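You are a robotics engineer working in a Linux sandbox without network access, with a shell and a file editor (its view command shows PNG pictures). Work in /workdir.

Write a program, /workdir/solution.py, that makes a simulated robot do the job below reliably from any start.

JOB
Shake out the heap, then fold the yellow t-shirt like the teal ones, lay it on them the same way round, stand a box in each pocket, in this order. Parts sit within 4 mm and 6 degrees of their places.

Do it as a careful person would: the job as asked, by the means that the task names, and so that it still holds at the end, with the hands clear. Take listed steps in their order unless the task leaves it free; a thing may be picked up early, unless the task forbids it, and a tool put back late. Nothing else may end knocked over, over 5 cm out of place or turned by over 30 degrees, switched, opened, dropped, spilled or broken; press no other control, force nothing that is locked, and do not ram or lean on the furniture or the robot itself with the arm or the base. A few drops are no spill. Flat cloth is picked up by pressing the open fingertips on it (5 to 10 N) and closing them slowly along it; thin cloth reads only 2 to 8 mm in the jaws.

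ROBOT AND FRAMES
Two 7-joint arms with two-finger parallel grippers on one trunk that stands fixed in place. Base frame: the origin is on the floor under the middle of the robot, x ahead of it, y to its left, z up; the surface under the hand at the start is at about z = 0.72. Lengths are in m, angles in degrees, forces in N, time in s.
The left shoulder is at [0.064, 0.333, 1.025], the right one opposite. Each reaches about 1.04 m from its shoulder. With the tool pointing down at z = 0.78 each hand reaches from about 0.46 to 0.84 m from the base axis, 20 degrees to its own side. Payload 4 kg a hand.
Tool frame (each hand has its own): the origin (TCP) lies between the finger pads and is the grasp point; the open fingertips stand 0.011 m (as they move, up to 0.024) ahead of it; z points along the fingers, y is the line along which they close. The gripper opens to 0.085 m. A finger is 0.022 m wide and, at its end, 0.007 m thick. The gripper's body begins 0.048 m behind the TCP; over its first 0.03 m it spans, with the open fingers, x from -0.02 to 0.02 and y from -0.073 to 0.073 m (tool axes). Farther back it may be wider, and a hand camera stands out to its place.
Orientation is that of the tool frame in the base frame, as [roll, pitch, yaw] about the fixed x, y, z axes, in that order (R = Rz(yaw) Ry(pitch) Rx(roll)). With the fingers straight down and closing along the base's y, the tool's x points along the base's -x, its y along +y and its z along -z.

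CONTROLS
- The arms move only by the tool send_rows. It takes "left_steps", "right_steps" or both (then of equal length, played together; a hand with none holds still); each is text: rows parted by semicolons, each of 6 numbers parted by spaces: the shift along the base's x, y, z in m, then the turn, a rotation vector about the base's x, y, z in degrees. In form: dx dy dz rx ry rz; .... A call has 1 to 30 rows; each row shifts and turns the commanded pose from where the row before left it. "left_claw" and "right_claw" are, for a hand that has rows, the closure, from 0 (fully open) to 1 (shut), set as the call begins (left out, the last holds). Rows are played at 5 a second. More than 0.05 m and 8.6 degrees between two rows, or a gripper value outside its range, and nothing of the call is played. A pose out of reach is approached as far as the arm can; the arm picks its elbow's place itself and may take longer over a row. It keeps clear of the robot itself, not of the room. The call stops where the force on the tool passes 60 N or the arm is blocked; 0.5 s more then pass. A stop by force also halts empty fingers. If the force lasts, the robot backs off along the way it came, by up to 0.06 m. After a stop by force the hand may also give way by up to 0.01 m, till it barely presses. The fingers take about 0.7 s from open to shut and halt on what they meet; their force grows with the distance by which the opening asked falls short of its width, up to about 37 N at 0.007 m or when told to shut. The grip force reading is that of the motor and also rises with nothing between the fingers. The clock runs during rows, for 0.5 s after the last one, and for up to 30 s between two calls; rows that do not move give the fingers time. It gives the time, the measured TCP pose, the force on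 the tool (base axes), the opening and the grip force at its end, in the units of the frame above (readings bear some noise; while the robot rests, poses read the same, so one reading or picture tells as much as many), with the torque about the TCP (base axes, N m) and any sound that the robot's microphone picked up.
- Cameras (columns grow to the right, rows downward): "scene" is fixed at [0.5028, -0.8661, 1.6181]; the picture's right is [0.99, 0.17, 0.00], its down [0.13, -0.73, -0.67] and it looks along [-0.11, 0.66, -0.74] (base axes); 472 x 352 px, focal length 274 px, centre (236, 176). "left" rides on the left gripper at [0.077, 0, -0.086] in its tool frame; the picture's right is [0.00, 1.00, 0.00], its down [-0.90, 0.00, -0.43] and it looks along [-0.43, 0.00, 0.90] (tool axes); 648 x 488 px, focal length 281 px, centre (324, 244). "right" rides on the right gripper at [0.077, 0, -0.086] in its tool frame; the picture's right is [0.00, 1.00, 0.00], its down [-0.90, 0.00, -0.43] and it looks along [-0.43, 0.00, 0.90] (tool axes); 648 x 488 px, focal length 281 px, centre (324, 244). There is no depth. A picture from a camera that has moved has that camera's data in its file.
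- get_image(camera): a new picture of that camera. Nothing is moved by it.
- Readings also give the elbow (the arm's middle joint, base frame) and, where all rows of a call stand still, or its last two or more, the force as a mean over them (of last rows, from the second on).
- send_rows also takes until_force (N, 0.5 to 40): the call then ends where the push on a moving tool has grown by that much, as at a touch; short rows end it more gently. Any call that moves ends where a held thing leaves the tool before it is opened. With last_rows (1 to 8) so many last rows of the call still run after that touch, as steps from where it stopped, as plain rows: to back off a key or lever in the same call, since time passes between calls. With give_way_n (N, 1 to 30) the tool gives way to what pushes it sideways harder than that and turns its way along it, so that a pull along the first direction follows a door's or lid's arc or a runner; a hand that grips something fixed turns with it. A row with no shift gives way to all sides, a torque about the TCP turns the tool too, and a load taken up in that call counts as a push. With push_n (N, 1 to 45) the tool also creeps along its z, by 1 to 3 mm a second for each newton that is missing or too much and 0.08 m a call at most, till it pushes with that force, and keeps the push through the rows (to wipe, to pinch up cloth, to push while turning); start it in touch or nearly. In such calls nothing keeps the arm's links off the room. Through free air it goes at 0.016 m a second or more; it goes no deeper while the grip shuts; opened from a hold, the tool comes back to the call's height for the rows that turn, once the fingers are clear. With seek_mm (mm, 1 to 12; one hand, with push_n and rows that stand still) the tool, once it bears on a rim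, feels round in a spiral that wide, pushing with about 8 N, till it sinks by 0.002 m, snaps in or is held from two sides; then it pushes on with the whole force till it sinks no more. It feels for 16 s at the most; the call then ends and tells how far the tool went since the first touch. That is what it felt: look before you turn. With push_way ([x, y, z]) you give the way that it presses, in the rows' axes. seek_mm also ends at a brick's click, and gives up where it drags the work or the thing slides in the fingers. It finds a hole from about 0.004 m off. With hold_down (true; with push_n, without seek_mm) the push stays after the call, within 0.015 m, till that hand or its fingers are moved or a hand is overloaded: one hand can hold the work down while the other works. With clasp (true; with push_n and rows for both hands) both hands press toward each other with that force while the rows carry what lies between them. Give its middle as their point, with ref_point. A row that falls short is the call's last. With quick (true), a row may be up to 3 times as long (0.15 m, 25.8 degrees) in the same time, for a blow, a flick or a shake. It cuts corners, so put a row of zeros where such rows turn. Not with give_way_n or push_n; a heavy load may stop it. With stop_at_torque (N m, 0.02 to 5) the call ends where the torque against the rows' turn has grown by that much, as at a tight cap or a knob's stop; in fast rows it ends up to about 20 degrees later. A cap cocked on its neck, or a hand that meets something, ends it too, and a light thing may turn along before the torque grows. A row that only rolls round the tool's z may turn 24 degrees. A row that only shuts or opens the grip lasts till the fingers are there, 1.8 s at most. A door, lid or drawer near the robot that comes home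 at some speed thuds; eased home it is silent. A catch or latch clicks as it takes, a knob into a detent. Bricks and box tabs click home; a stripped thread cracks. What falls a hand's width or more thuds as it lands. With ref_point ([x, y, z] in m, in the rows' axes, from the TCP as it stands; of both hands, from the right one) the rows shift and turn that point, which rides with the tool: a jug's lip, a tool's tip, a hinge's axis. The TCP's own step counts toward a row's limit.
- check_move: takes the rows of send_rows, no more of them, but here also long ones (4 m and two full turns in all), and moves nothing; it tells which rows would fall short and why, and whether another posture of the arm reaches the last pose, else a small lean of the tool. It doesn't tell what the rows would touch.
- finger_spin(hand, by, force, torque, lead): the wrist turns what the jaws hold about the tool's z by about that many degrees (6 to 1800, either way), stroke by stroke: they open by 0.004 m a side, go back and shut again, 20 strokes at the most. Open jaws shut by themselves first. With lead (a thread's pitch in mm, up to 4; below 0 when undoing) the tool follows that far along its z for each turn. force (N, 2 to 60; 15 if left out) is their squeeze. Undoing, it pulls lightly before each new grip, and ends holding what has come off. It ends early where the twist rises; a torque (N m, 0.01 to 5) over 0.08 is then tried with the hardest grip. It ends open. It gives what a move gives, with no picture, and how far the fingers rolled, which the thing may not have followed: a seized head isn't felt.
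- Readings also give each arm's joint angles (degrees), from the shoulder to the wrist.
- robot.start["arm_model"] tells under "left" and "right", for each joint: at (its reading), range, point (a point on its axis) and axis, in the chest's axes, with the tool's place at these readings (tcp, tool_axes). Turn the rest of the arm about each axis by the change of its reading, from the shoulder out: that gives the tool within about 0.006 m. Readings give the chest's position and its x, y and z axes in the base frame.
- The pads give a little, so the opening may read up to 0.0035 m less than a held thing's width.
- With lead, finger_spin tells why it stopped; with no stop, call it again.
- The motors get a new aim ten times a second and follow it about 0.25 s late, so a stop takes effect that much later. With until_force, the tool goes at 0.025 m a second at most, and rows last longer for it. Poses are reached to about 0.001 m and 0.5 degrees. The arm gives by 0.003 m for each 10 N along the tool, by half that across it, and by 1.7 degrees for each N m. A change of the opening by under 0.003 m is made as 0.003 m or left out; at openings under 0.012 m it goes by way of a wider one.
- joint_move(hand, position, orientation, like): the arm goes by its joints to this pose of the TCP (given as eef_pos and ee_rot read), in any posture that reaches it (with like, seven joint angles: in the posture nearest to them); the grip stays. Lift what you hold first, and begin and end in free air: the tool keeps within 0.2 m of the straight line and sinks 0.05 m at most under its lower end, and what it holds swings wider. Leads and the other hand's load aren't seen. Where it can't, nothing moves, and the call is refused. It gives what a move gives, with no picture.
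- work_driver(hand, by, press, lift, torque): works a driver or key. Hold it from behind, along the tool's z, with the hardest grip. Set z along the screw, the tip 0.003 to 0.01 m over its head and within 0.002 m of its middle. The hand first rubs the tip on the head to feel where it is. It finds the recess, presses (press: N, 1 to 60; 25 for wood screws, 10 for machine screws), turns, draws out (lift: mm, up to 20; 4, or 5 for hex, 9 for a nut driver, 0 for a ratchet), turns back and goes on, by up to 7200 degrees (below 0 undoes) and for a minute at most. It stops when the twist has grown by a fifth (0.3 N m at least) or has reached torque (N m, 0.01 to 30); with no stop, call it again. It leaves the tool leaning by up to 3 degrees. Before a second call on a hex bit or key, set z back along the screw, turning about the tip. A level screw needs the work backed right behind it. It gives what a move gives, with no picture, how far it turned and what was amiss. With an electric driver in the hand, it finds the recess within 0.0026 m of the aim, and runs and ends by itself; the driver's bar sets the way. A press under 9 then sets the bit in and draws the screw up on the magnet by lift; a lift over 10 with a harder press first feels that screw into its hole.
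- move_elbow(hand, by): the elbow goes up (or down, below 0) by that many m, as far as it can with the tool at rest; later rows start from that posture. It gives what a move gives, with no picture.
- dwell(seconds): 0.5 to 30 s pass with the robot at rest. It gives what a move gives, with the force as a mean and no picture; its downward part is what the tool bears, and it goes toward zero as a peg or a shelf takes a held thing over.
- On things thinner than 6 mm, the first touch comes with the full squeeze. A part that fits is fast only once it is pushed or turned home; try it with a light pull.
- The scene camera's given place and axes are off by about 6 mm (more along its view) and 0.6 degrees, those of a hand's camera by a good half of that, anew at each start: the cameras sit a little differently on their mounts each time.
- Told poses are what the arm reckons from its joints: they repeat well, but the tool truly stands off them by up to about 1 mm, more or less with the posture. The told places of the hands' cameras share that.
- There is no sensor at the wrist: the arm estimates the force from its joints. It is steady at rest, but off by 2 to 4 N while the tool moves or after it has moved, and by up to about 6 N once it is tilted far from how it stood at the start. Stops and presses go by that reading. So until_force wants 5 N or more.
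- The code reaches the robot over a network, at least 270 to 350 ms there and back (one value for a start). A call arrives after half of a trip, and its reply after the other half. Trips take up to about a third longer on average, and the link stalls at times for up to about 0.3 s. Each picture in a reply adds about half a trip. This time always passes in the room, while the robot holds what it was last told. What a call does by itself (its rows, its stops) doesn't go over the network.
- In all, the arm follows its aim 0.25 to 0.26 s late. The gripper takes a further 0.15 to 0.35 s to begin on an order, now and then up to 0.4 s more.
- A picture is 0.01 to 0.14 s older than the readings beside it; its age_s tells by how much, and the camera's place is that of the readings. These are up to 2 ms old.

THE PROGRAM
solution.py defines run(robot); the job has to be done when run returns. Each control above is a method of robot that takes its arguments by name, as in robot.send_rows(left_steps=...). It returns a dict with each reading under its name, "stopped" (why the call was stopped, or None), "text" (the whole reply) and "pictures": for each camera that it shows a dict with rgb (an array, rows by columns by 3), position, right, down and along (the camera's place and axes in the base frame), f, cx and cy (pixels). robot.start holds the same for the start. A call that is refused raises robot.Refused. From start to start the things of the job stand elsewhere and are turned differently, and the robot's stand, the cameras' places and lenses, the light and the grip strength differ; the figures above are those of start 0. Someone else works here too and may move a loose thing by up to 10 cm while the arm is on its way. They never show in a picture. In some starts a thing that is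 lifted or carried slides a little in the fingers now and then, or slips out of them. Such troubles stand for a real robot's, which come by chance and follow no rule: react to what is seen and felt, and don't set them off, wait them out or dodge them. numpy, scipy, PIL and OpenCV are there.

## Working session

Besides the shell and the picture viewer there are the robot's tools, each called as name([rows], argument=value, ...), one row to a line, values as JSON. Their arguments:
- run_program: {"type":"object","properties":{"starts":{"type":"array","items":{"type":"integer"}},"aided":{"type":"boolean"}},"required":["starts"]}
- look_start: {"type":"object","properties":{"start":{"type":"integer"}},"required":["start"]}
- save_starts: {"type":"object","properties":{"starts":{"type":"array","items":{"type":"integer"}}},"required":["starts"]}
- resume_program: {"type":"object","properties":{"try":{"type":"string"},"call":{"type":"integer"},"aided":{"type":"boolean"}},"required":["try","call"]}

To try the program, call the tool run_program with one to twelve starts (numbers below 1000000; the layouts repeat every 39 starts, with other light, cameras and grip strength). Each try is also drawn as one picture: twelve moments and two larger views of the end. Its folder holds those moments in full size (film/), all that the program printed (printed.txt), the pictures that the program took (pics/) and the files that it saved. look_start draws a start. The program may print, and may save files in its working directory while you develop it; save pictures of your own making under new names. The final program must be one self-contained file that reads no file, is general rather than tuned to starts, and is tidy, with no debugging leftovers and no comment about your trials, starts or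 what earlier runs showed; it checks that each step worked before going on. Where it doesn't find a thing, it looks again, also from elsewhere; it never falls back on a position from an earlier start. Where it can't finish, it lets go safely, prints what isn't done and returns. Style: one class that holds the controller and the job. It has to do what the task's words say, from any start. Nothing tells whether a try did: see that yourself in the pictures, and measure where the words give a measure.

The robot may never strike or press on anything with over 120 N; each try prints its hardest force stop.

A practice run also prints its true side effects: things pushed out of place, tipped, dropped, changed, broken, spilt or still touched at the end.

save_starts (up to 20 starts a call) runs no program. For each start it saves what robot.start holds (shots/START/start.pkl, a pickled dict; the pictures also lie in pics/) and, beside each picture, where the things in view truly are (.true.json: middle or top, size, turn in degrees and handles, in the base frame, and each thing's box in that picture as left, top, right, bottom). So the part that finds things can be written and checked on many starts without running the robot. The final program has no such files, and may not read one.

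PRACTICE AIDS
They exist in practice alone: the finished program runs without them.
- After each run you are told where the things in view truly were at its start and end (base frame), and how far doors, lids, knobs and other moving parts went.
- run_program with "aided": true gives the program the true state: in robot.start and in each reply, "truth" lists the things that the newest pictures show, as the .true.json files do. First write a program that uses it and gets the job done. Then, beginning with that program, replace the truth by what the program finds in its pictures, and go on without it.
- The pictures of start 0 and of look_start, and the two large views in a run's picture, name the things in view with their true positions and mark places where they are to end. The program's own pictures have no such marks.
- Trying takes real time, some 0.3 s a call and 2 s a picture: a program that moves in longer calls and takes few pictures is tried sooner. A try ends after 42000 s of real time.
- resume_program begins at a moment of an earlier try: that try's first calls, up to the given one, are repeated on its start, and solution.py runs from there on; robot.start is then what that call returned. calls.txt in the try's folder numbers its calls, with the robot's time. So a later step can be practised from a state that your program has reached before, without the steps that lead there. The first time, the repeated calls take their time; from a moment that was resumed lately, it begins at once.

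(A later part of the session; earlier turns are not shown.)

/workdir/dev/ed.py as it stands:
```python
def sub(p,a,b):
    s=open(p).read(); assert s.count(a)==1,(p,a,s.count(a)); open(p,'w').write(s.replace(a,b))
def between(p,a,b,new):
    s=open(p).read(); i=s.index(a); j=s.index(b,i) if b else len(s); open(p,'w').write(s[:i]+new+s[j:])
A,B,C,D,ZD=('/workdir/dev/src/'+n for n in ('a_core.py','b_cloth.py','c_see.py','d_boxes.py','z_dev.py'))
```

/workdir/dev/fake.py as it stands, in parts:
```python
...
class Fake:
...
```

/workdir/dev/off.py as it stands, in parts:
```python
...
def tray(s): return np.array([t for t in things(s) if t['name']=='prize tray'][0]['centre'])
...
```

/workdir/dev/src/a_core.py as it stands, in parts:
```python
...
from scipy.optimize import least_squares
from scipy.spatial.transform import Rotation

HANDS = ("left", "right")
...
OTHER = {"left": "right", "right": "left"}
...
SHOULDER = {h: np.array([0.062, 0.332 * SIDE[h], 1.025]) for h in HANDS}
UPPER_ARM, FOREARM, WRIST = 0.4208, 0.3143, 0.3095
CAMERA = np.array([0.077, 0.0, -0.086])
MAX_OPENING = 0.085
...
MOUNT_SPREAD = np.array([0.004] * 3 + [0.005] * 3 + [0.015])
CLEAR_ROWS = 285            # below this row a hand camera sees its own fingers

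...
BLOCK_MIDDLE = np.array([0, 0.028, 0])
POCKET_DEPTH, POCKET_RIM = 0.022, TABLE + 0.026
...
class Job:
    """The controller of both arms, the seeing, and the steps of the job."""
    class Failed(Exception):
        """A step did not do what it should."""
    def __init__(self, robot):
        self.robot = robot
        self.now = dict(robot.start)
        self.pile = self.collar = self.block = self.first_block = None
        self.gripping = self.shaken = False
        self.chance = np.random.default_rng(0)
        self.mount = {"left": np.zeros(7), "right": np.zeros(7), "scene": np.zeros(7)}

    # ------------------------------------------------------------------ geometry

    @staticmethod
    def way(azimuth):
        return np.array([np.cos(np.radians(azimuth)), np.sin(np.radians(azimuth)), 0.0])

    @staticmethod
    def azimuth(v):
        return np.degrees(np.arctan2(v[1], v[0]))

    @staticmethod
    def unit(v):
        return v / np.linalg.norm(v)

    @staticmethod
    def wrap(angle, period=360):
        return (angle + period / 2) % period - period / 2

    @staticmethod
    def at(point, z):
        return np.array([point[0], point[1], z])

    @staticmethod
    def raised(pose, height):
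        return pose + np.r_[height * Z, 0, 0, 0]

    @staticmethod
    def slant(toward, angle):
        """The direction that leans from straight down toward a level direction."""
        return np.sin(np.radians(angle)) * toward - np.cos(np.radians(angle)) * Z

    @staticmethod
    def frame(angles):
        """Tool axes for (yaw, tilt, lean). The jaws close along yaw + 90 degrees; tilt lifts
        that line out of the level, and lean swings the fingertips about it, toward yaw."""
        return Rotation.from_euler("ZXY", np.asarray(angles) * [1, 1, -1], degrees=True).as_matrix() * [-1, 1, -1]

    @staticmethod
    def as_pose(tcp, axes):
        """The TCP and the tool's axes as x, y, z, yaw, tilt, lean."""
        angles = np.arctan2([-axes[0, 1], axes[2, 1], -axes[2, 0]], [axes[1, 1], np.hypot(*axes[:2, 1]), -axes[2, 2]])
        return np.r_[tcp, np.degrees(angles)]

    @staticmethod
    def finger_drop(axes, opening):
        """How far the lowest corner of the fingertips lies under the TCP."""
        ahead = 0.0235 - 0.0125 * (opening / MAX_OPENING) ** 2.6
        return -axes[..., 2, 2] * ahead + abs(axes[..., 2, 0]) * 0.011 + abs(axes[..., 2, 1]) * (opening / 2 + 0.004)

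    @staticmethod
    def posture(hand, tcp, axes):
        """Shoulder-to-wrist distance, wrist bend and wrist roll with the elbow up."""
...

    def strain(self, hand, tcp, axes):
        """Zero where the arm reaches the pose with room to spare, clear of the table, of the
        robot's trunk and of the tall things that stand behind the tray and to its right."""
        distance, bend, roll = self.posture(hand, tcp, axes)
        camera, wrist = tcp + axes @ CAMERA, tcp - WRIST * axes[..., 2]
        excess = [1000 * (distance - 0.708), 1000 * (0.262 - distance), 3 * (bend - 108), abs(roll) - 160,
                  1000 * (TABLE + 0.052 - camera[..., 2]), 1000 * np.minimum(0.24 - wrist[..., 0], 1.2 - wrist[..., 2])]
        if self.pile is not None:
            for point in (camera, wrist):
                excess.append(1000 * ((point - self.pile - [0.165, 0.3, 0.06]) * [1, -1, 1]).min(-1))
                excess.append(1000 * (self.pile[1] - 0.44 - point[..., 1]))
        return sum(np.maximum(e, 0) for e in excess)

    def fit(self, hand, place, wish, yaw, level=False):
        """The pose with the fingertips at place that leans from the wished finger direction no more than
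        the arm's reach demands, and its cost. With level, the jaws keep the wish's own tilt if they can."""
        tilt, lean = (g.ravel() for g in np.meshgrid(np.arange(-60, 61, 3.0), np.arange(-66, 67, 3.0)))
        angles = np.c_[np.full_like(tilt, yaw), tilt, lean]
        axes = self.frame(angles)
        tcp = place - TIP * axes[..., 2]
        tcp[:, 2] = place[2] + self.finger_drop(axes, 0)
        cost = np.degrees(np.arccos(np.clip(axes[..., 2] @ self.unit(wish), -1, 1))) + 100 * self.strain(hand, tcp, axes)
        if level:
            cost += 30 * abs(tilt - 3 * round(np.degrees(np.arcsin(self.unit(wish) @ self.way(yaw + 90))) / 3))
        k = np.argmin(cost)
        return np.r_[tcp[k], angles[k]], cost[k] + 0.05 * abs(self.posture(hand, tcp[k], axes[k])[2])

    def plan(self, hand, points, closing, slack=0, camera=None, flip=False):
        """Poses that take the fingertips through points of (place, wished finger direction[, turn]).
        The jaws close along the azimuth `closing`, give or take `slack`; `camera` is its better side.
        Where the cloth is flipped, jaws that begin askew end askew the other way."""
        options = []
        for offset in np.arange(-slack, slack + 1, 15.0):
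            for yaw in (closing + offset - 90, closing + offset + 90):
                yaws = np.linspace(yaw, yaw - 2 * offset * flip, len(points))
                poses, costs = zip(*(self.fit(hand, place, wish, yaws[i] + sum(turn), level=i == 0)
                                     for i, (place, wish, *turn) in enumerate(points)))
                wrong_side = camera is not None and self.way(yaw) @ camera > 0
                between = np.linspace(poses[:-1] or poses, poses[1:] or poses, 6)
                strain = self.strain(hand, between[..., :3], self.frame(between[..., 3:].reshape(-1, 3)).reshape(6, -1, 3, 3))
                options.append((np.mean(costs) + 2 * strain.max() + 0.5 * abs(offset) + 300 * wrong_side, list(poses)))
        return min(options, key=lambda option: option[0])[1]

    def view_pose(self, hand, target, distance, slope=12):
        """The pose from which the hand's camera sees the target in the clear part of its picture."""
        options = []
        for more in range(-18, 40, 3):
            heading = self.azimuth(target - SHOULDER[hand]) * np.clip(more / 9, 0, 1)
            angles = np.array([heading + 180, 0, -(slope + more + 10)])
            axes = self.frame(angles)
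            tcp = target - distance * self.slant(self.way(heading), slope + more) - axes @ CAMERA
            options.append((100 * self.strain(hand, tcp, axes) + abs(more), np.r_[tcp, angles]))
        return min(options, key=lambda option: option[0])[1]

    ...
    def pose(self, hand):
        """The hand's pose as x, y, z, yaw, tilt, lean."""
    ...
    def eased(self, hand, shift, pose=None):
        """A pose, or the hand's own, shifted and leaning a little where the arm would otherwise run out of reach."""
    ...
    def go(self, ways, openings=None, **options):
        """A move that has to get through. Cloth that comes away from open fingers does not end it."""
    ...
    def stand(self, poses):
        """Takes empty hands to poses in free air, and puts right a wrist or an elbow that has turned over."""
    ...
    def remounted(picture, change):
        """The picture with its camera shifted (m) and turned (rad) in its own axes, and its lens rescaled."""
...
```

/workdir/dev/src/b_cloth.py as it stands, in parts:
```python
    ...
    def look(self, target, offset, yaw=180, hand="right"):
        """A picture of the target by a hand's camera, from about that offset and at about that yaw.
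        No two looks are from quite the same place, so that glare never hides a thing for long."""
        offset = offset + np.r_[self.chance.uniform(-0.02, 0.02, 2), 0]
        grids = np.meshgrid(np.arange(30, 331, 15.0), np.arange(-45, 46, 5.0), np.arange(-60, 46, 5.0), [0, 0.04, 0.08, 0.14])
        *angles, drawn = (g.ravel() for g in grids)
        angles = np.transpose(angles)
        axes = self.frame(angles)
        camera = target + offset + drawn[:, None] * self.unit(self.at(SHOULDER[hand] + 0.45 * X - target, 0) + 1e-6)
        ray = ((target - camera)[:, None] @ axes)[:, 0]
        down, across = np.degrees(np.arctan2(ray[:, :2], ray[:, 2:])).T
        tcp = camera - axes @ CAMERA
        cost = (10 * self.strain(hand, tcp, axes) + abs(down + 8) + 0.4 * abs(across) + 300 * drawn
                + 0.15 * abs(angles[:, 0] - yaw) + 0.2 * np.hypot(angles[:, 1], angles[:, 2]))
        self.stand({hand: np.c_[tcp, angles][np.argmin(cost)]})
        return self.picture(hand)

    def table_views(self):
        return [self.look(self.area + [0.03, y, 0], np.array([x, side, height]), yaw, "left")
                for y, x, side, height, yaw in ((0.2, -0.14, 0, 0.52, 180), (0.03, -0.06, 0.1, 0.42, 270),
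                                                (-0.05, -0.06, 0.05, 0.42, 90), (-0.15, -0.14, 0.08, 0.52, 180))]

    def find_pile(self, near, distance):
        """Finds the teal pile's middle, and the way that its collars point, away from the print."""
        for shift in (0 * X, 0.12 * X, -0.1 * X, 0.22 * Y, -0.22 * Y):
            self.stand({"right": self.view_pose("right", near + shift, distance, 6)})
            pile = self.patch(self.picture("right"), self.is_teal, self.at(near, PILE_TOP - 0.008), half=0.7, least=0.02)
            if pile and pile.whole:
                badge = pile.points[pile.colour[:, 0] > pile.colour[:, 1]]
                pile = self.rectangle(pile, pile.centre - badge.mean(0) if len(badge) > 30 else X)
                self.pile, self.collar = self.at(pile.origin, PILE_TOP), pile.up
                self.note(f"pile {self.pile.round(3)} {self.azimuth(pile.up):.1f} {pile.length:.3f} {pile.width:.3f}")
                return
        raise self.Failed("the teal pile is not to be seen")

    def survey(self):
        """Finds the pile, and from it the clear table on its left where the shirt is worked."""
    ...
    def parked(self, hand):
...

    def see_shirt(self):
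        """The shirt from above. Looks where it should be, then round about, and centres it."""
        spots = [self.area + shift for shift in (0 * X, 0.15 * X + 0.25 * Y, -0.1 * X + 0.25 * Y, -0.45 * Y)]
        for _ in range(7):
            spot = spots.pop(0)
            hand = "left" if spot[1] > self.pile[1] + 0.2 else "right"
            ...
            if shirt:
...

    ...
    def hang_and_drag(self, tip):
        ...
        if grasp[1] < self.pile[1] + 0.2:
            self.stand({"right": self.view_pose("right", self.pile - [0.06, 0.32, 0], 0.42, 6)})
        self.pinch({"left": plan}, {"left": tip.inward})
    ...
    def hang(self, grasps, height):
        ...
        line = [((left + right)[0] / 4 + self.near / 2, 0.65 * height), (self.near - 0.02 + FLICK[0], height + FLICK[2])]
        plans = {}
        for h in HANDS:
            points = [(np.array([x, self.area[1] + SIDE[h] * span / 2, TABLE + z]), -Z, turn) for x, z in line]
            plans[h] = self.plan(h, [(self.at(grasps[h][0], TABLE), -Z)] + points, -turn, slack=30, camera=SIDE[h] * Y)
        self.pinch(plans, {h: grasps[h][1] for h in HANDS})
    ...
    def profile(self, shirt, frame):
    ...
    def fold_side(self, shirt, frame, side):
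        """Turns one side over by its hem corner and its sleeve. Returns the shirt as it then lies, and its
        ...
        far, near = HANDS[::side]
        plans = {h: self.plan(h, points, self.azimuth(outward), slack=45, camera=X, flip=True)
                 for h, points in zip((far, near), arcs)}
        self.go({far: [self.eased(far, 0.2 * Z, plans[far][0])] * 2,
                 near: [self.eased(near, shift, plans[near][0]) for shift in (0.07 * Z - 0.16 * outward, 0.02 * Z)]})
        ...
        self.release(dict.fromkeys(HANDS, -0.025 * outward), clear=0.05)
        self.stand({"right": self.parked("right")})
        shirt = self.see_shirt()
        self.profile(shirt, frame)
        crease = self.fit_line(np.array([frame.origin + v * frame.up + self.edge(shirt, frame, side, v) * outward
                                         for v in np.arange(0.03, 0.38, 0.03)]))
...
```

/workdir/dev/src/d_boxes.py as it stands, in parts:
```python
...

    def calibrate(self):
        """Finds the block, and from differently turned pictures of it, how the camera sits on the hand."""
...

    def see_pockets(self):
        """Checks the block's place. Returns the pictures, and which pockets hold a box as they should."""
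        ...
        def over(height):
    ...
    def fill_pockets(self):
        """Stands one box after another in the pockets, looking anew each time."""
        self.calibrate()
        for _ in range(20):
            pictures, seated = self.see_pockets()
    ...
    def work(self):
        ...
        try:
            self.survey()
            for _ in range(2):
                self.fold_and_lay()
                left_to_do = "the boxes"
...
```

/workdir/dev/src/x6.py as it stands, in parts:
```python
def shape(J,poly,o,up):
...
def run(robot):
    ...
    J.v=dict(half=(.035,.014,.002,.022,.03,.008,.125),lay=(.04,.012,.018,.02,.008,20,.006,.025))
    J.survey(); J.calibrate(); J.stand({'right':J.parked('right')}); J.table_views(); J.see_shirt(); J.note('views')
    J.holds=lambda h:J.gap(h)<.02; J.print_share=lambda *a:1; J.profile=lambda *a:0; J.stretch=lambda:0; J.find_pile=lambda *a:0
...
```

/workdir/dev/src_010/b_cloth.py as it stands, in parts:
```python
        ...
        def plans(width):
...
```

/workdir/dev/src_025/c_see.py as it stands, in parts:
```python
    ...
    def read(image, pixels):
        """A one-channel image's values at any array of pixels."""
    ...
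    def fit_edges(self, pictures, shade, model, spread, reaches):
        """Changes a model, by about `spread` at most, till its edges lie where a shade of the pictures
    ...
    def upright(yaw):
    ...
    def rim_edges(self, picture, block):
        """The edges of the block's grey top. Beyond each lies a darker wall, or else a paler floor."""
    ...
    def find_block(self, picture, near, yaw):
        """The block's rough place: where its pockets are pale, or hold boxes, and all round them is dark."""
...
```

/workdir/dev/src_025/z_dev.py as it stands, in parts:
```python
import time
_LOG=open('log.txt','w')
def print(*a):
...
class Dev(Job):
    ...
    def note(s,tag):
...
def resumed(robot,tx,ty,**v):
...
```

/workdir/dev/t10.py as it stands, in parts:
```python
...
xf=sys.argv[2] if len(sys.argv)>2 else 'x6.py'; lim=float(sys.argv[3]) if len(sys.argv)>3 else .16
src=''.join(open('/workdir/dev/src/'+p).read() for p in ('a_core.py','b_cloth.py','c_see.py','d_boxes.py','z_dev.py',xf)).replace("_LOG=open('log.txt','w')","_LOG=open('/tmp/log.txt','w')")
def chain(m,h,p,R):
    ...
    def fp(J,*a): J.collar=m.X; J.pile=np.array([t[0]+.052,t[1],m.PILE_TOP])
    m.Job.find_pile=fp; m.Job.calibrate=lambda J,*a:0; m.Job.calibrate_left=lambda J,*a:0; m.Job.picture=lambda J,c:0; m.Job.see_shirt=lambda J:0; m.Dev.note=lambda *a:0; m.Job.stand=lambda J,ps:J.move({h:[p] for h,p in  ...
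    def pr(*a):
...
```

View /workdir/runs/026_start11/film.png

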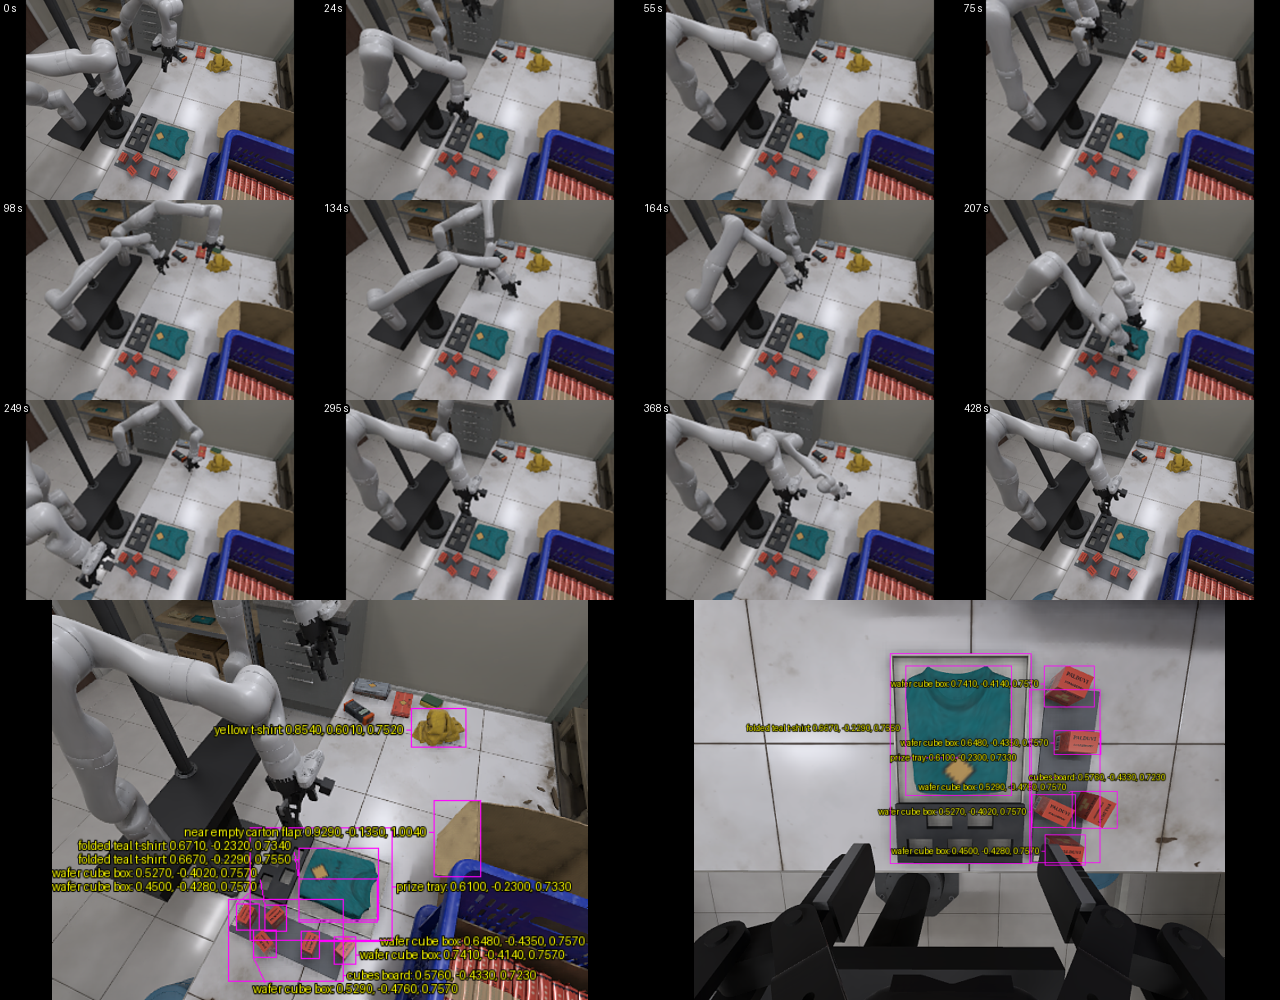

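```bash
cd /workdir/dev; cp -r src src_026; python3 - <<'EOF'
from ed import *
between(A,'''    @staticmethod
    def posture(hand, tcp, axes):''','''    def strain(self''','''    @staticmethod
    def limbs(hand, tcp, axes):
        """The elbow and the wrist as seen from the shoulder, with the elbow up."""
        wrist = tcp - WRIST * axes[..., 2] - SHOULDER[hand]
        distance = np.linalg.norm(wrist, axis=-1, keepdims=True)
        out = wrist / distance
        up = Z - out * out[..., 2:]
        up /= np.linalg.norm(up, axis=-1, keepdims=True) + 1e-9
        span = np.clip(distance, 0.15, UPPER_ARM + FOREARM - 1e-4)
        foot = (UPPER_ARM ** 2 - FOREARM ** 2 + span ** 2) / (2 * span)
        return out * foot + up * np.sqrt(UPPER_ARM ** 2 - foot ** 2), wrist

    def posture(self, hand, tcp, axes):
        """Shoulder-to-wrist distance, wrist bend and wrist roll."""
        def in_tool(v):
            return np.moveaxis((v[..., None, :] @ axes)[..., 0, :], -1, 0)

        elbow, wrist = self.limbs(hand, tcp, axes)
        x, y, z = in_tool(wrist - elbow)
        bend = np.degrees(np.arctan2(np.hypot(x, y), z))
        roll = np.arctan2(-y, x) * (bend > 32)
        twist = np.arctan2(-in_tool(wrist * [1, 1, 0])[1], in_tool(np.cross(wrist, Z))[1])
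        return np.linalg.norm(wrist, axis=-1), bend, np.degrees(np.where(abs(roll) > abs(twist), roll, twist))

    def rearing(self, hand, tcp, axes):
        """Zero unless the upper arm stands nearly upright, where the shoulder is apt to turn over."""
        elbow, wrist = self.limbs(hand, tcp, axes)
        ahead = (elbow * wrist)[..., :2].sum(-1) / np.linalg.norm(wrist[..., :2], axis=-1)
        return 1000 * np.maximum(0.1 - ahead, 0)

    def crowding(self, hand, tcp, axes, rival):
        """Zero where the arm keeps clear of the other one, whose hand has the pose `rival`."""
        def arm(h, tcp, axes):
            elbow, wrist = self.limbs(h, tcp, axes)
            joints = [0.4 * elbow, elbow, wrist, wrist + 0.25 * axes[..., 2]]
            return SHOULDER[h] + np.concatenate([np.linspace(a, b, 5, False) for a, b in zip(joints, joints[1:])])

        own, other = arm(hand, tcp, axes), arm(OTHER[hand], rival[:3], self.frame(rival[3:]))
        apart = cdist(own.reshape(-1, 3), other).min(1).reshape(own.shape[:-1]).min(0)
        return 1000 * np.maximum(ARM_ROOM - apart, 0)

''')
sub(A,'from scipy.spatial.transform','from scipy.spatial.distance import cdist\nfrom scipy.spatial.transform')
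sub(A,'CAMERA = np.array','ARM_ROOM = 0.16             # between the middle lines of the two arms\nCAMERA = np.array')
sub(A,'def fit(self, hand, place, wish, yaw, level=False):','def fit(self, hand, place, wish, yaw, level=False, rival=None):')
sub(A,'''        k = np.argmin(cost)
        return np.r_[tcp[k]''','''        if rival is not None:
            cost += 2 * self.crowding(hand, tcp, axes, rival)
        k = np.argmin(cost)
        return np.r_[tcp[k]''')
sub(A,'camera=None, flip=False):','camera=None, flip=False, rivals=None):')
sub(A,'''        Where the cloth is flipped, jaws that begin askew end askew the other way."""
        options = []''','''        Where the cloth is flipped, jaws that begin askew end askew the other way.
        Rivals are the other hand's poses at the same moments."""
        options = []''')
sub(A,'''yaws[i] + sum(turn), level=i == 0)''','''yaws[i] + sum(turn), i == 0, rivals and rivals[i])''')
sub(A,'''        for more in range(-18, 40, 3):''','''        for more in range(-24, 40, 3):''')
sub(A,'''options.append((100 * self.strain(hand, tcp, axes) + abs(more), np.r_[tcp, angles]))''','''cost = 100 * self.strain(hand, tcp, axes) + self.rearing(hand, tcp, axes) + abs(more)
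            options.append((cost, np.r_[tcp, angles]))''')
sub(B,'''+ 0.15 * abs(angles[:, 0] - yaw) + 0.2 * np.hypot(angles[:, 1], angles[:, 2]))''','''+ 0.15 * abs(angles[:, 0] - yaw) + 0.2 * np.hypot(angles[:, 1], angles[:, 2])
                + 0.3 * self.rearing(hand, tcp, axes))''')
sub(B,'''        plans = {h: self.plan(h, points, self.azimuth(outward), slack=45, camera=X, flip=True)
                 for h, points in zip((far, near), arcs)}
''','''        plans = {}
        for h, points in ((far, arcs[0]), (near, arcs[1])) * 2:
            plans[h] = self.plan(h, points, self.azimuth(outward), 45, camera=X, flip=True, rivals=plans.get(OTHER[h]))
''')
sub(B,'''        self.stand({"right": self.parked("right")})
        shirt = self.see_shirt()
        self.profile(shirt, frame)
        crease''','''        self.go({far: [self.eased(far, 0.2 * (Z + side * Y))]})
        shirt = self.see_shirt()
        self.profile(shirt, frame)
        crease''')
EOF
time python3 t10.py 0,1,11,24,21,2 x6.py .14
```

```text
0
   [ 0.46 -0.33]
   j2 18 [('hem', 'carry', 'l', -23), ('hem', 'shake', 'l', -23), ('hem', 'carry', 'l', -18), ('diag', 'shake', 'l', -18)]
1
   [ 0.56 -0.28]
   j2 8 [('hem', 'shake', 'l', -15), ('hem', 'carry', 'l', -14), ('hem', 'carry', 'l', -10), ('diag', 'carry', 'l', -9)]
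11
   [ 0.61 -0.23]
   far side1 fold_side row 16/16 clear 0.130 Lu Rf
   far side1 fold_side/pinch row 5/7 clear 0.120 Lu Rf
   far side1 fold_side/pinch/jaws row 1/1 clear 0.127 Lu Rf
   far side1 fold_side/pinch row 1/2 clear 0.119 Lu Rf
   far side1 fold_side/carry row 1/16 clear 0.114 Lu Rf
   j2 7 [('hem', 'shake', 'l', -7), ('hem', 'carry', 'l', -6), ('hem', 'carry', 'l', -2), ('diag', 'carry', 'l', -1)]
24
   [ 0.56 -0.38]
   j2 14 [('hem', 'carry', 'l', -10), ('hem', 'shake', 'l', -10), ('diag', 'carry', 'l', -7), ('hem', 'carry', 'l', -6)]
21
   [ 0.46 -0.58]
   j2 25 [('hem', 'carry', 'r', -24), ('hem', 'shake', 'r', -24), ('hem', 'carry', 'r', -19), ('diag', 'shake', 'r', -18)]
2
   [ 0.46 -0.08]
   side1 fold_side/pinch row 5/7 clear 0.132 Lu Rf
   side1 fold_side/pinch/jaws row 1/1 clear 0.136 Lu Rf
   side1 fold_side/pinch row 1/2 clear 0.132 Lu Rf
   far side1 fold_side/pinch row 5/7 clear 0.137 Lu Rf
   far side1 fold_side/pinch row 1/2 clear 0.136 Lu Rf
   j2 23 [('hem', 'carry', 'l', -18), ('hem', 'shake', 'l', -18), ('hem', 'carry', 'l', -14), ('diag', 'carry', 'l', -7)]
real	2m22.778s
user	2m15.013s
sys	0m0.387s
```

```bash
cd /workdir/dev; cat > t11.py <<'EOF'
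from fake import *
src=''.join(open('/workdir/dev/src/'+p).read() for p in ('a_core.py','b_cloth.py','c_see.py','d_boxes.py','z_dev.py','x6.py')).replace("_LOG=open('log.txt','w')","_LOG=open('/tmp/log.txt','w')")
for s in map(int,sys.argv[1].split(',')):
    m=types.ModuleType('m'); exec(compile(src,'src','exec'),m.__dict__); r=Fake(s); t=tray(s); J=m.resumed(r,t[0],t[1]); r.J=J
    T=[(-.158,0),(.158,0),(.158,.26),(.18,.26),(.2,.33),(.131,.386),(.051,.426),(0,.415),(-.051,.426),(-.131,.386),(-.2,.33),(-.18,.26),(-.158,.26)]
    flat,f=m.shape(J,T,np.array([J.near+.02,J.area[1],.72]),m.X)
    class Stop(Exception): pass
    def pinch(plans,*a):
        for h,p in plans.items():
            print('  ',h[0],*['%s f%s'%((q[3:]).round().astype(int).tolist(),(J.frame(q[3:])[:2,2]*100).round().astype(int).tolist()) for q in (p[0],p[2],p[4],p[6],p[8])])
        raise Stop
    J.pinch=pinch; J.go=lambda *a,**k:0
    for side in (1,-1):
        print(s,t[:2],side)
        try: J.fold_side(flat,f,side)
        except Stop: pass
    print('views',J.view_pose('left',J.area,.58).round(2),J.parked('right').round(2),J.parked('left').round(2))
EOF
time python3 t11.py 0,1,11,21,2
```

```text
0 [ 0.46 -0.33] 1
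   l [180, 0, 0] f[0, 0] [180, -12, 0] f[0, 21] [180, -24, 0] f[0, 41] [180, -33, 0] f[0, 54] [180, -45, -3] f[5, 71]
   r [180, 0, 6] f[-10, 0] [180, -12, 0] f[0, 21] [180, -24, 0] f[0, 41] [180, -33, 0] f[0, 54] [180, -45, 0] f[0, 71]
0 [ 0.46 -0.33] -1
   r [-150, 0, 0] f[0, 0] [-165, 12, 3] f[0, -21] [-180, 18, -6] f[10, -31] [-195, 18, -24] f[32, -38] [-210, 9, -33] f[41, -39]
   l [-180, 0, 0] f[0, 0] [-180, 12, 0] f[0, -21] [-180, 21, 0] f[0, -36] [-180, 33, 0] f[0, -54] [-180, 45, 0] f[0, -71]
views [ 4.8e-01  1.2e-01  1.2e+00  1.8e+02  0.0e+00 -7.0e+00] [  0.5   -0.33   1.09 180.     0.    -1.  ] [  0.42   0.54   1.07 210.51   0.     0.  ]
1 [ 0.56 -0.28] 1
   l [180, 0, -24] f[41, 0] [180, -12, 0] f[0, 21] [180, -24, 0] f[0, 41] [180, -33, 0] f[0, 54] [180, -45, -6] f[10, 70]
   r [180, 0, -12] f[21, 0] [180, -15, 0] f[0, 26] [180, -27, 0] f[0, 45] [180, -36, 0] f[0, 59] [180, -51, 0] f[0, 78]
1 [ 0.56 -0.28] -1
   r [-180, 0, -3] f[5, 0] [-180, 6, -9] f[16, -10] [-180, 6, -15] f[26, -10] [-180, 9, -27] f[45, -14] [-180, 12, -33] f[54, -17]
   l [-180, 0, 0] f[0, 0] [-180, 12, 0] f[0, -21] [-180, 21, 0] f[0, -36] [-180, 33, 0] f[0, -54] [-180, 45, 0] f[0, -71]
views [ 5.2e-01  1.7e-01  1.2e+00  1.8e+02  0.0e+00 -1.0e+01] [  0.55  -0.28   1.09 180.     0.   -10.  ] [  0.42   0.59   1.07 216.09   0.     0.  ]
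11 [ 0.61 -0.23] 1
   l [180, 0, 0] f[0, 0] [180, -12, 0] f[0, 21] [180, -24, -3] f[5, 41] [180, -30, -6] f[10, 50] [180, -45, -12] f[21, 69]
   r [210, 0, -42] f[58, 33] [195, -24, -6] f[0, 42] [180, -30, -6] f[10, 50] [165, -36, 3] f[10, 58] [150, -51, 21] f[5, 81]
11 [ 0.61 -0.23] -1
   r [-180, 0, -15] f[26, 0] [-180, 3, -18] f[31, -5] [-180, 0, -24] f[41, 0] [-180, 9, -39] f[63, -12] [-180, 3, -39] f[63, -4]
   l [-180, 0, -6] f[10, 0] [-180, 12, 0] f[0, -21] [-180, 21, 0] f[0, -36] [-180, 39, 0] f[0, -63] [-180, 45, 0] f[0, -71]
views [  0.55   0.2    1.2  180.     0.   -13.  ] [  0.57  -0.23   1.08 180.     0.   -16.  ] [  0.42   0.62   1.07 218.82   0.     0.  ]
21 [ 0.46 -0.58] 1
   l [180, 0, 0] f[0, 0] [180, -12, 0] f[0, 21] [180, -21, -9] f[16, 35] [180, -18, -15] f[26, 30] [180, -24, -24] f[41, 37]
   r [180, 0, 0] f[0, 0] [180, -12, 0] f[0, 21] [180, -24, 0] f[0, 41] [180, -33, 0] f[0, 54] [180, -45, 0] f[0, 71]
21 [ 0.46 -0.58] -1
   r [-150, 0, 0] f[0, 0] [-165, 12, 3] f[0, -21] [-180, 21, 0] f[0, -36] [-195, 33, -9] f[1, -56] [-210, 39, -21] f[2, -69]
   l [-180, 0, 6] f[-10, 0] [-180, 12, 0] f[0, -21] [-180, 21, 0] f[0, -36] [-180, 33, 0] f[0, -54] [-180, 45, 0] f[0, -71]
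views [ 3.60e-01 -1.30e-01  1.18e+00  1.80e+02  0.00e+00 -2.20e+01] [  0.45  -0.58   1.09 180.     0.   -10.  ] [  0.42   0.29   1.07 173.78   0.     0.  ]
2 [ 0.46 -0.08] 1
   l [180, 0, -24] f[41, 0] [180, -12, 0] f[0, 21] [180, -24, 0] f[0, 41] [180, -33, 0] f[0, 54] [180, -45, 0] f[0, 71]
   r [225, -6, -30] f[29, 42] [202, -27, -9] f[-3, 47] [180, -27, 6] f[-10, 45] [158, -33, 15] f[-4, 59] [135, -36, 30] f[1, 71]
2 [ 0.46 -0.08] -1
   r [-180, 0, -21] f[36, 0] [-180, 6, -21] f[36, -10] [-180, -3, -24] f[41, 5] [-180, -9, -27] f[45, 14] [-180, -6, -39] f[63, 8]
   l [-180, 0, 0] f[0, 0] [-180, 12, 0] f[0, -21] [-180, 21, 0] f[0, -36] [-180, 33, 0] f[0, -54] [-180, 45, 0] f[0, -71]
views [  0.51   0.33   1.21 180.     0.    -4.  ] [ 4.50e-01 -8.00e-02  1.09e+00  1.80e+02  0.00e+00 -1.00e+01] [  0.42   0.75   1.07 229.62   0.     0.  ]
real	0m44.636s
user	0m42.048s
sys	0m0.149s
```

```bash
cd /workdir/dev; cat q1.py; cat off.py; ls ../runs/026_start0/pics | head -30
```

```text
from off import *
J=mod('a_core.py').Job(NS(start={})); ims=[]
for s,k in ((14,39),(25,39),(32,39),(31,47),(7,39),(26,39)):
    S=shots(f'025_start{s}'); p=pic(J,S[k]); t=tray(s)
    c=np.array([t[0]+.05,t[1]+.45,.72]); pts,col=J.top_view(p,c,.36,.001); g=col[...,1]; yel=J.is_yellow(col)
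    from scipy import ndimage as N
    d=N.median_filter(g,15)-g; d[N.binary_dilation(yel,iterations=8)|(g<.05)]=np.nan
    def peaks(v):
        v=np.nan_to_num(v); return [i for i in range(5,len(v)-5) if v[i]==v[i-5:i+6].max() and v[i]>.06]
    import warnings; warnings.simplefilter('ignore')
    print(s,'f',round(p.f,1),p.cx,p.cy,'cam',p.position.round(3),'x',[round(pts[i,0,0]-t[0],3) for i in peaks(np.nanmedian(d,1))],'y',[round(pts[0,i,1]-t[1],3) for i in peaks(np.nanmedian(d,0))])
    sh=J.patch(p,J.is_yellow,c+[0,0,.003],.7); im,px=canvas(J,p,sh.centre,.28,.001)
    for q in sh.outline[::3]: cv2.circle(im,px(q),0,(255,0,0))
    ims.append(im)
grid(ims,3)
import sys,types,json,glob,cv2,numpy as np
from types import SimpleNamespace as NS
def mod(*parts):
    m=types.ModuleType('m'); exec(compile(''.join(open('/workdir/dev/src/'+p).read() for p in parts),'src','exec'),m.__dict__); return m
def pic(J,f):
    p=NS(**json.load(open(f[:-4]+'.json'))); p.rgb=cv2.imread(f)[:,:,::-1].copy(); return J.balanced(p)
def things(s): return json.load(open(f'/workdir/shots/{s%39}/pics/000_scene.true.json'))['things']
def tray(s): return np.array([t for t in things(s) if t['name']=='prize tray'][0]['centre'])
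def canvas(J,p,c,half=0.3,res=0.002):
    pts,col=J.top_view(p,np.array(c,float),half,res); im=np.clip(col*200,0,255).astype('u1')[::-1,::-1,::-1].copy(); n=im.shape[0]
    return im,lambda q:(int(round(n-1-(q[1]-c[1]+half)/res)),int(round(n-1-(q[0]-c[0]+half)/res)))
def grid(ims,k):
    z=ims[0]*0; ims=ims+[z]*(-len(ims)%k); cv2.imwrite('/workdir/dev/a.png',np.vstack([np.hstack(ims[i:i+k]) for i in range(0,len(ims),k)]))
def shots(run):
    """call number -> picture file"""
    d=f'/workdir/runs/{run}'; fs=[f for f in sorted(glob.glob(d+'/pics/*.png'),key=lambda f:int(f.split('/')[-1].split('_')[0])) if not f.split('/')[-1].startswith('000')]
    ns=[int(l.split()[0]) for l in open(d+'/calls.txt') if 'get_image' in l]
    return dict(zip(ns[-len(fs):],fs))
000_left.json
000_left.png
000_right.json
000_right.png
000_scene.json
000_scene.png
006_right.json
006_right.png
008_right.json
008_right.png
011_right.json
011_right.png
013_right.json
013_right.png
016_right.json
016_right.png
020_left.json
020_left.png
022_left.json
022_left.png
026_left.json
026_left.png
029_left.json
029_left.png
031_left.json
031_left.png
034_left.json
034_left.png
```

```bash
cd /workdir/dev; python3 - <<'EOF'
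from ed import *
sub(A,'ARM_ROOM = 0.16 ','ARM_ROOM = 0.145')
sub(A,'''{"left": np.zeros(7), "right": np.zeros(7), "scene": np.zeros(7)}''','''{h: np.zeros(7) for h in HANDS}''')
sub(B,'self.azimuth(outward), 45, camera=X','self.azimuth(outward), 60, camera=X')
between(B,'    def table_views(self):','    def find_pile','')
sub(B,'''                + 0.3 * self.rearing(hand, tcp, axes))''','''                + 0.3 * self.rearing(hand, tcp, axes) + self.crowding(hand, tcp, axes, self.pose(OTHER[hand])))''')
sub(B,'''self.stand({"right": self.view_pose("right", self.pile - [0.06, 0.32, 0], 0.42, 6)})''','''self.make_way()''')
sub(B,'''    def see_shirt(self):''','''    def make_way(self):
        """Takes the right arm to where the left one can reach over the tray."""
        self.stand({"right": self.view_pose("right", self.pile - [0.06, 0.32, 0], 0.42, 6)})

    def see_shirt(self):''')
between(D,'    def calibrate(self):','    def see_pockets','''    def calibrate(self, hand, block, spread, views):
        """Finds how a camera sits on its hand, from differently turned pictures of the block, whose
        place is known to within spread. Returns the block's place, or None if the pictures do not fit."""
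        middle = block[:3] + self.upright(block[3]) @ BLOCK_MIDDLE
        pictures = [self.look(middle, np.array(offset), yaw, hand) for *offset, yaw in views]
        change, share = self.fit_edges(
            pictures, "brightness", lambda c, p: self.rim_edges(self.remounted(p, c[4:]), block + c[:4]),
            np.r_[spread, spread, spread / 5, 200 * spread, MOUNT_SPREAD], (14, 10, 6, 4, 2, 2))
        self.note(f"calib {hand} {(block + change[:4]).round(4)} {change[4:].round(4).tolist()} {share:.2f}")
        if share < 0.6:
            return None
        self.mount[hand] += change[4:]
        return block + change[:4]

    def calibrate_cameras(self):
        """Finds the block of pockets, which lies before the pile, and sets both hand cameras right by it."""
        near = self.at(self.pile - 0.19 * self.collar, POCKET_RIM)
        for height in (0.32, 0.38, 0.44, 0.35):
            block = self.find_block(self.look(near, height * Z), near, self.azimuth(self.collar) - 90)
            if block is not None:
                block = self.calibrate("right", block, 0.005, RIGHT_VIEWS)
            if block is not None:
                break
        else:
            raise self.Failed("the pockets are not to be seen")
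        self.block = self.first_block = block
        self.make_way()
        for _ in range(2):
            if self.calibrate("left", block, 0.0005, LEFT_VIEWS) is not None:
                break
        self.stand({"left": self.parked("left")})

''')
sub(D,'''        self.calibrate()
        for _ in range(20):''','''        for _ in range(20):''')
sub(D,'''            self.survey()
''','''            self.survey()
            self.calibrate_cameras()
''')
sub(A,'''CLEAR_ROWS =''','''RIGHT_VIEWS = ((0.02, 0, 0.36, 180), (0.02, 0.12, 0.21, 255), (0.08, 0, 0.21, 180), (0.02, -0.1, 0.21, 105))
LEFT_VIEWS = ((0.1, 0.17, 0.46, 150), (0.1, 0.13, 0.23, 180), (0.02, 0.17, 0.22, 100))    # camera offsets and yaws
CLEAR_ROWS =''')
s=open('/workdir/dev/src/x6.py').read()
s=s.replace("J.survey(); J.calibrate(); J.stand({'right':J.parked('right')}); J.table_views(); J.see_shirt(); J.note('views')","J.survey(); J.calibrate_cameras(); J.see_shirt(); J.note('views')")
open('/workdir/dev/src/x6.py','w').write(s)
s=open('/workdir/dev/t10.py').read()
s=s.replace("m.Job.calibrate=lambda J,*a:0; m.Job.calibrate_left=lambda J,*a:0;","m.Job.find_block=lambda J,p,near,yaw:np.r_[t[0]-.163,t[1],.746,-90]; m.Job.fit_edges=lambda J,p,s,m,sp,r:(sp*0,1);")
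open('/workdir/dev/t10.py','w').write(s)
EOF
time python3 t10.py 0,11,21,2,6 x6.py .135
```

```text
0
   [ 0.46 -0.33]
   j2 21 [('hem', 'carry', 'l', -23), ('hem', 'shake', 'l', -23), ('hem', 'carry', 'l', -18), ('diag', 'shake', 'l', -18)]
11
   [ 0.61 -0.23]
   side1 fold_side/pinch row 5/7 clear 0.121 Lu Rf
   side1 fold_side/pinch/jaws row 1/1 clear 0.125 Lu Rf
   side1 fold_side/pinch row 1/2 clear 0.120 Lu Rf
   side1 fold_side/carry row 1/15 clear 0.125 Lu Rf
   far side1 fold_side/pinch row 5/7 clear 0.133 Lu Rf
   far side1 fold_side/pinch row 1/2 clear 0.131 Lu Rf
   far side1 fold_side/carry row 1/16 clear 0.129 Lu Rf
   j2 8 [('hem', 'shake', 'l', -7), ('hem', 'carry', 'l', -6), ('hem', 'carry', 'l', -2), ('diag', 'carry', 'l', -1)]
21
   [ 0.46 -0.58]
   (('', 'left'), 16, ([0.42, -0.44, 1.01], 0.821, 94, -17))
   j2 27 [('hem', 'carry', 'r', -24), ('hem', 'shake', 'r', -24), ('hem', 'carry', 'r', -19), ('diag', 'shake', 'r', -18)]
2
   [ 0.46 -0.08]
   side1 fold_side/pinch row 5/7 clear 0.135 Lu Rf
   side1 fold_side/pinch row 1/2 clear 0.134 Lu Rf
   side1 fold_side/carry row 1/28 clear 0.133 Lu Rf
   far side1 fold_side/pinch row 5/7 clear 0.130 Lu Rf
   far side1 fold_side/pinch/jaws row 1/1 clear 0.134 Lu Rf
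   far side1 fold_side/pinch row 1/2 clear 0.129 Lu Rf
   far side1 fold_side/carry row 1/26 clear 0.135 Lu Rf
   j2 22 [('hem', 'carry', 'l', -18), ('hem', 'shake', 'l', -18), ('hem', 'carry', 'l', -14), ('diag', 'carry', 'l', -7)]
6
   [ 0.41 -0.38]
   j2 31 [('hem', 'carry', 'l', -26), ('hem', 'shake', 'l', -26), ('diag', 'shake', 'l', -25), ('diag', 'carry', 'l', -23)]
real	2m49.477s
user	2m45.990s
sys	0m0.830s
```

```bash
cd /workdir/dev; python3 - <<'EOF'
from ed import *
sub(A,'cost += 2 * self.crowding','cost += 6 * self.crowding')
EOF
./mk.sh a_core.py b_cloth.py c_see.py d_boxes.py z_dev.py x6.py
```

```text
(no output)
```

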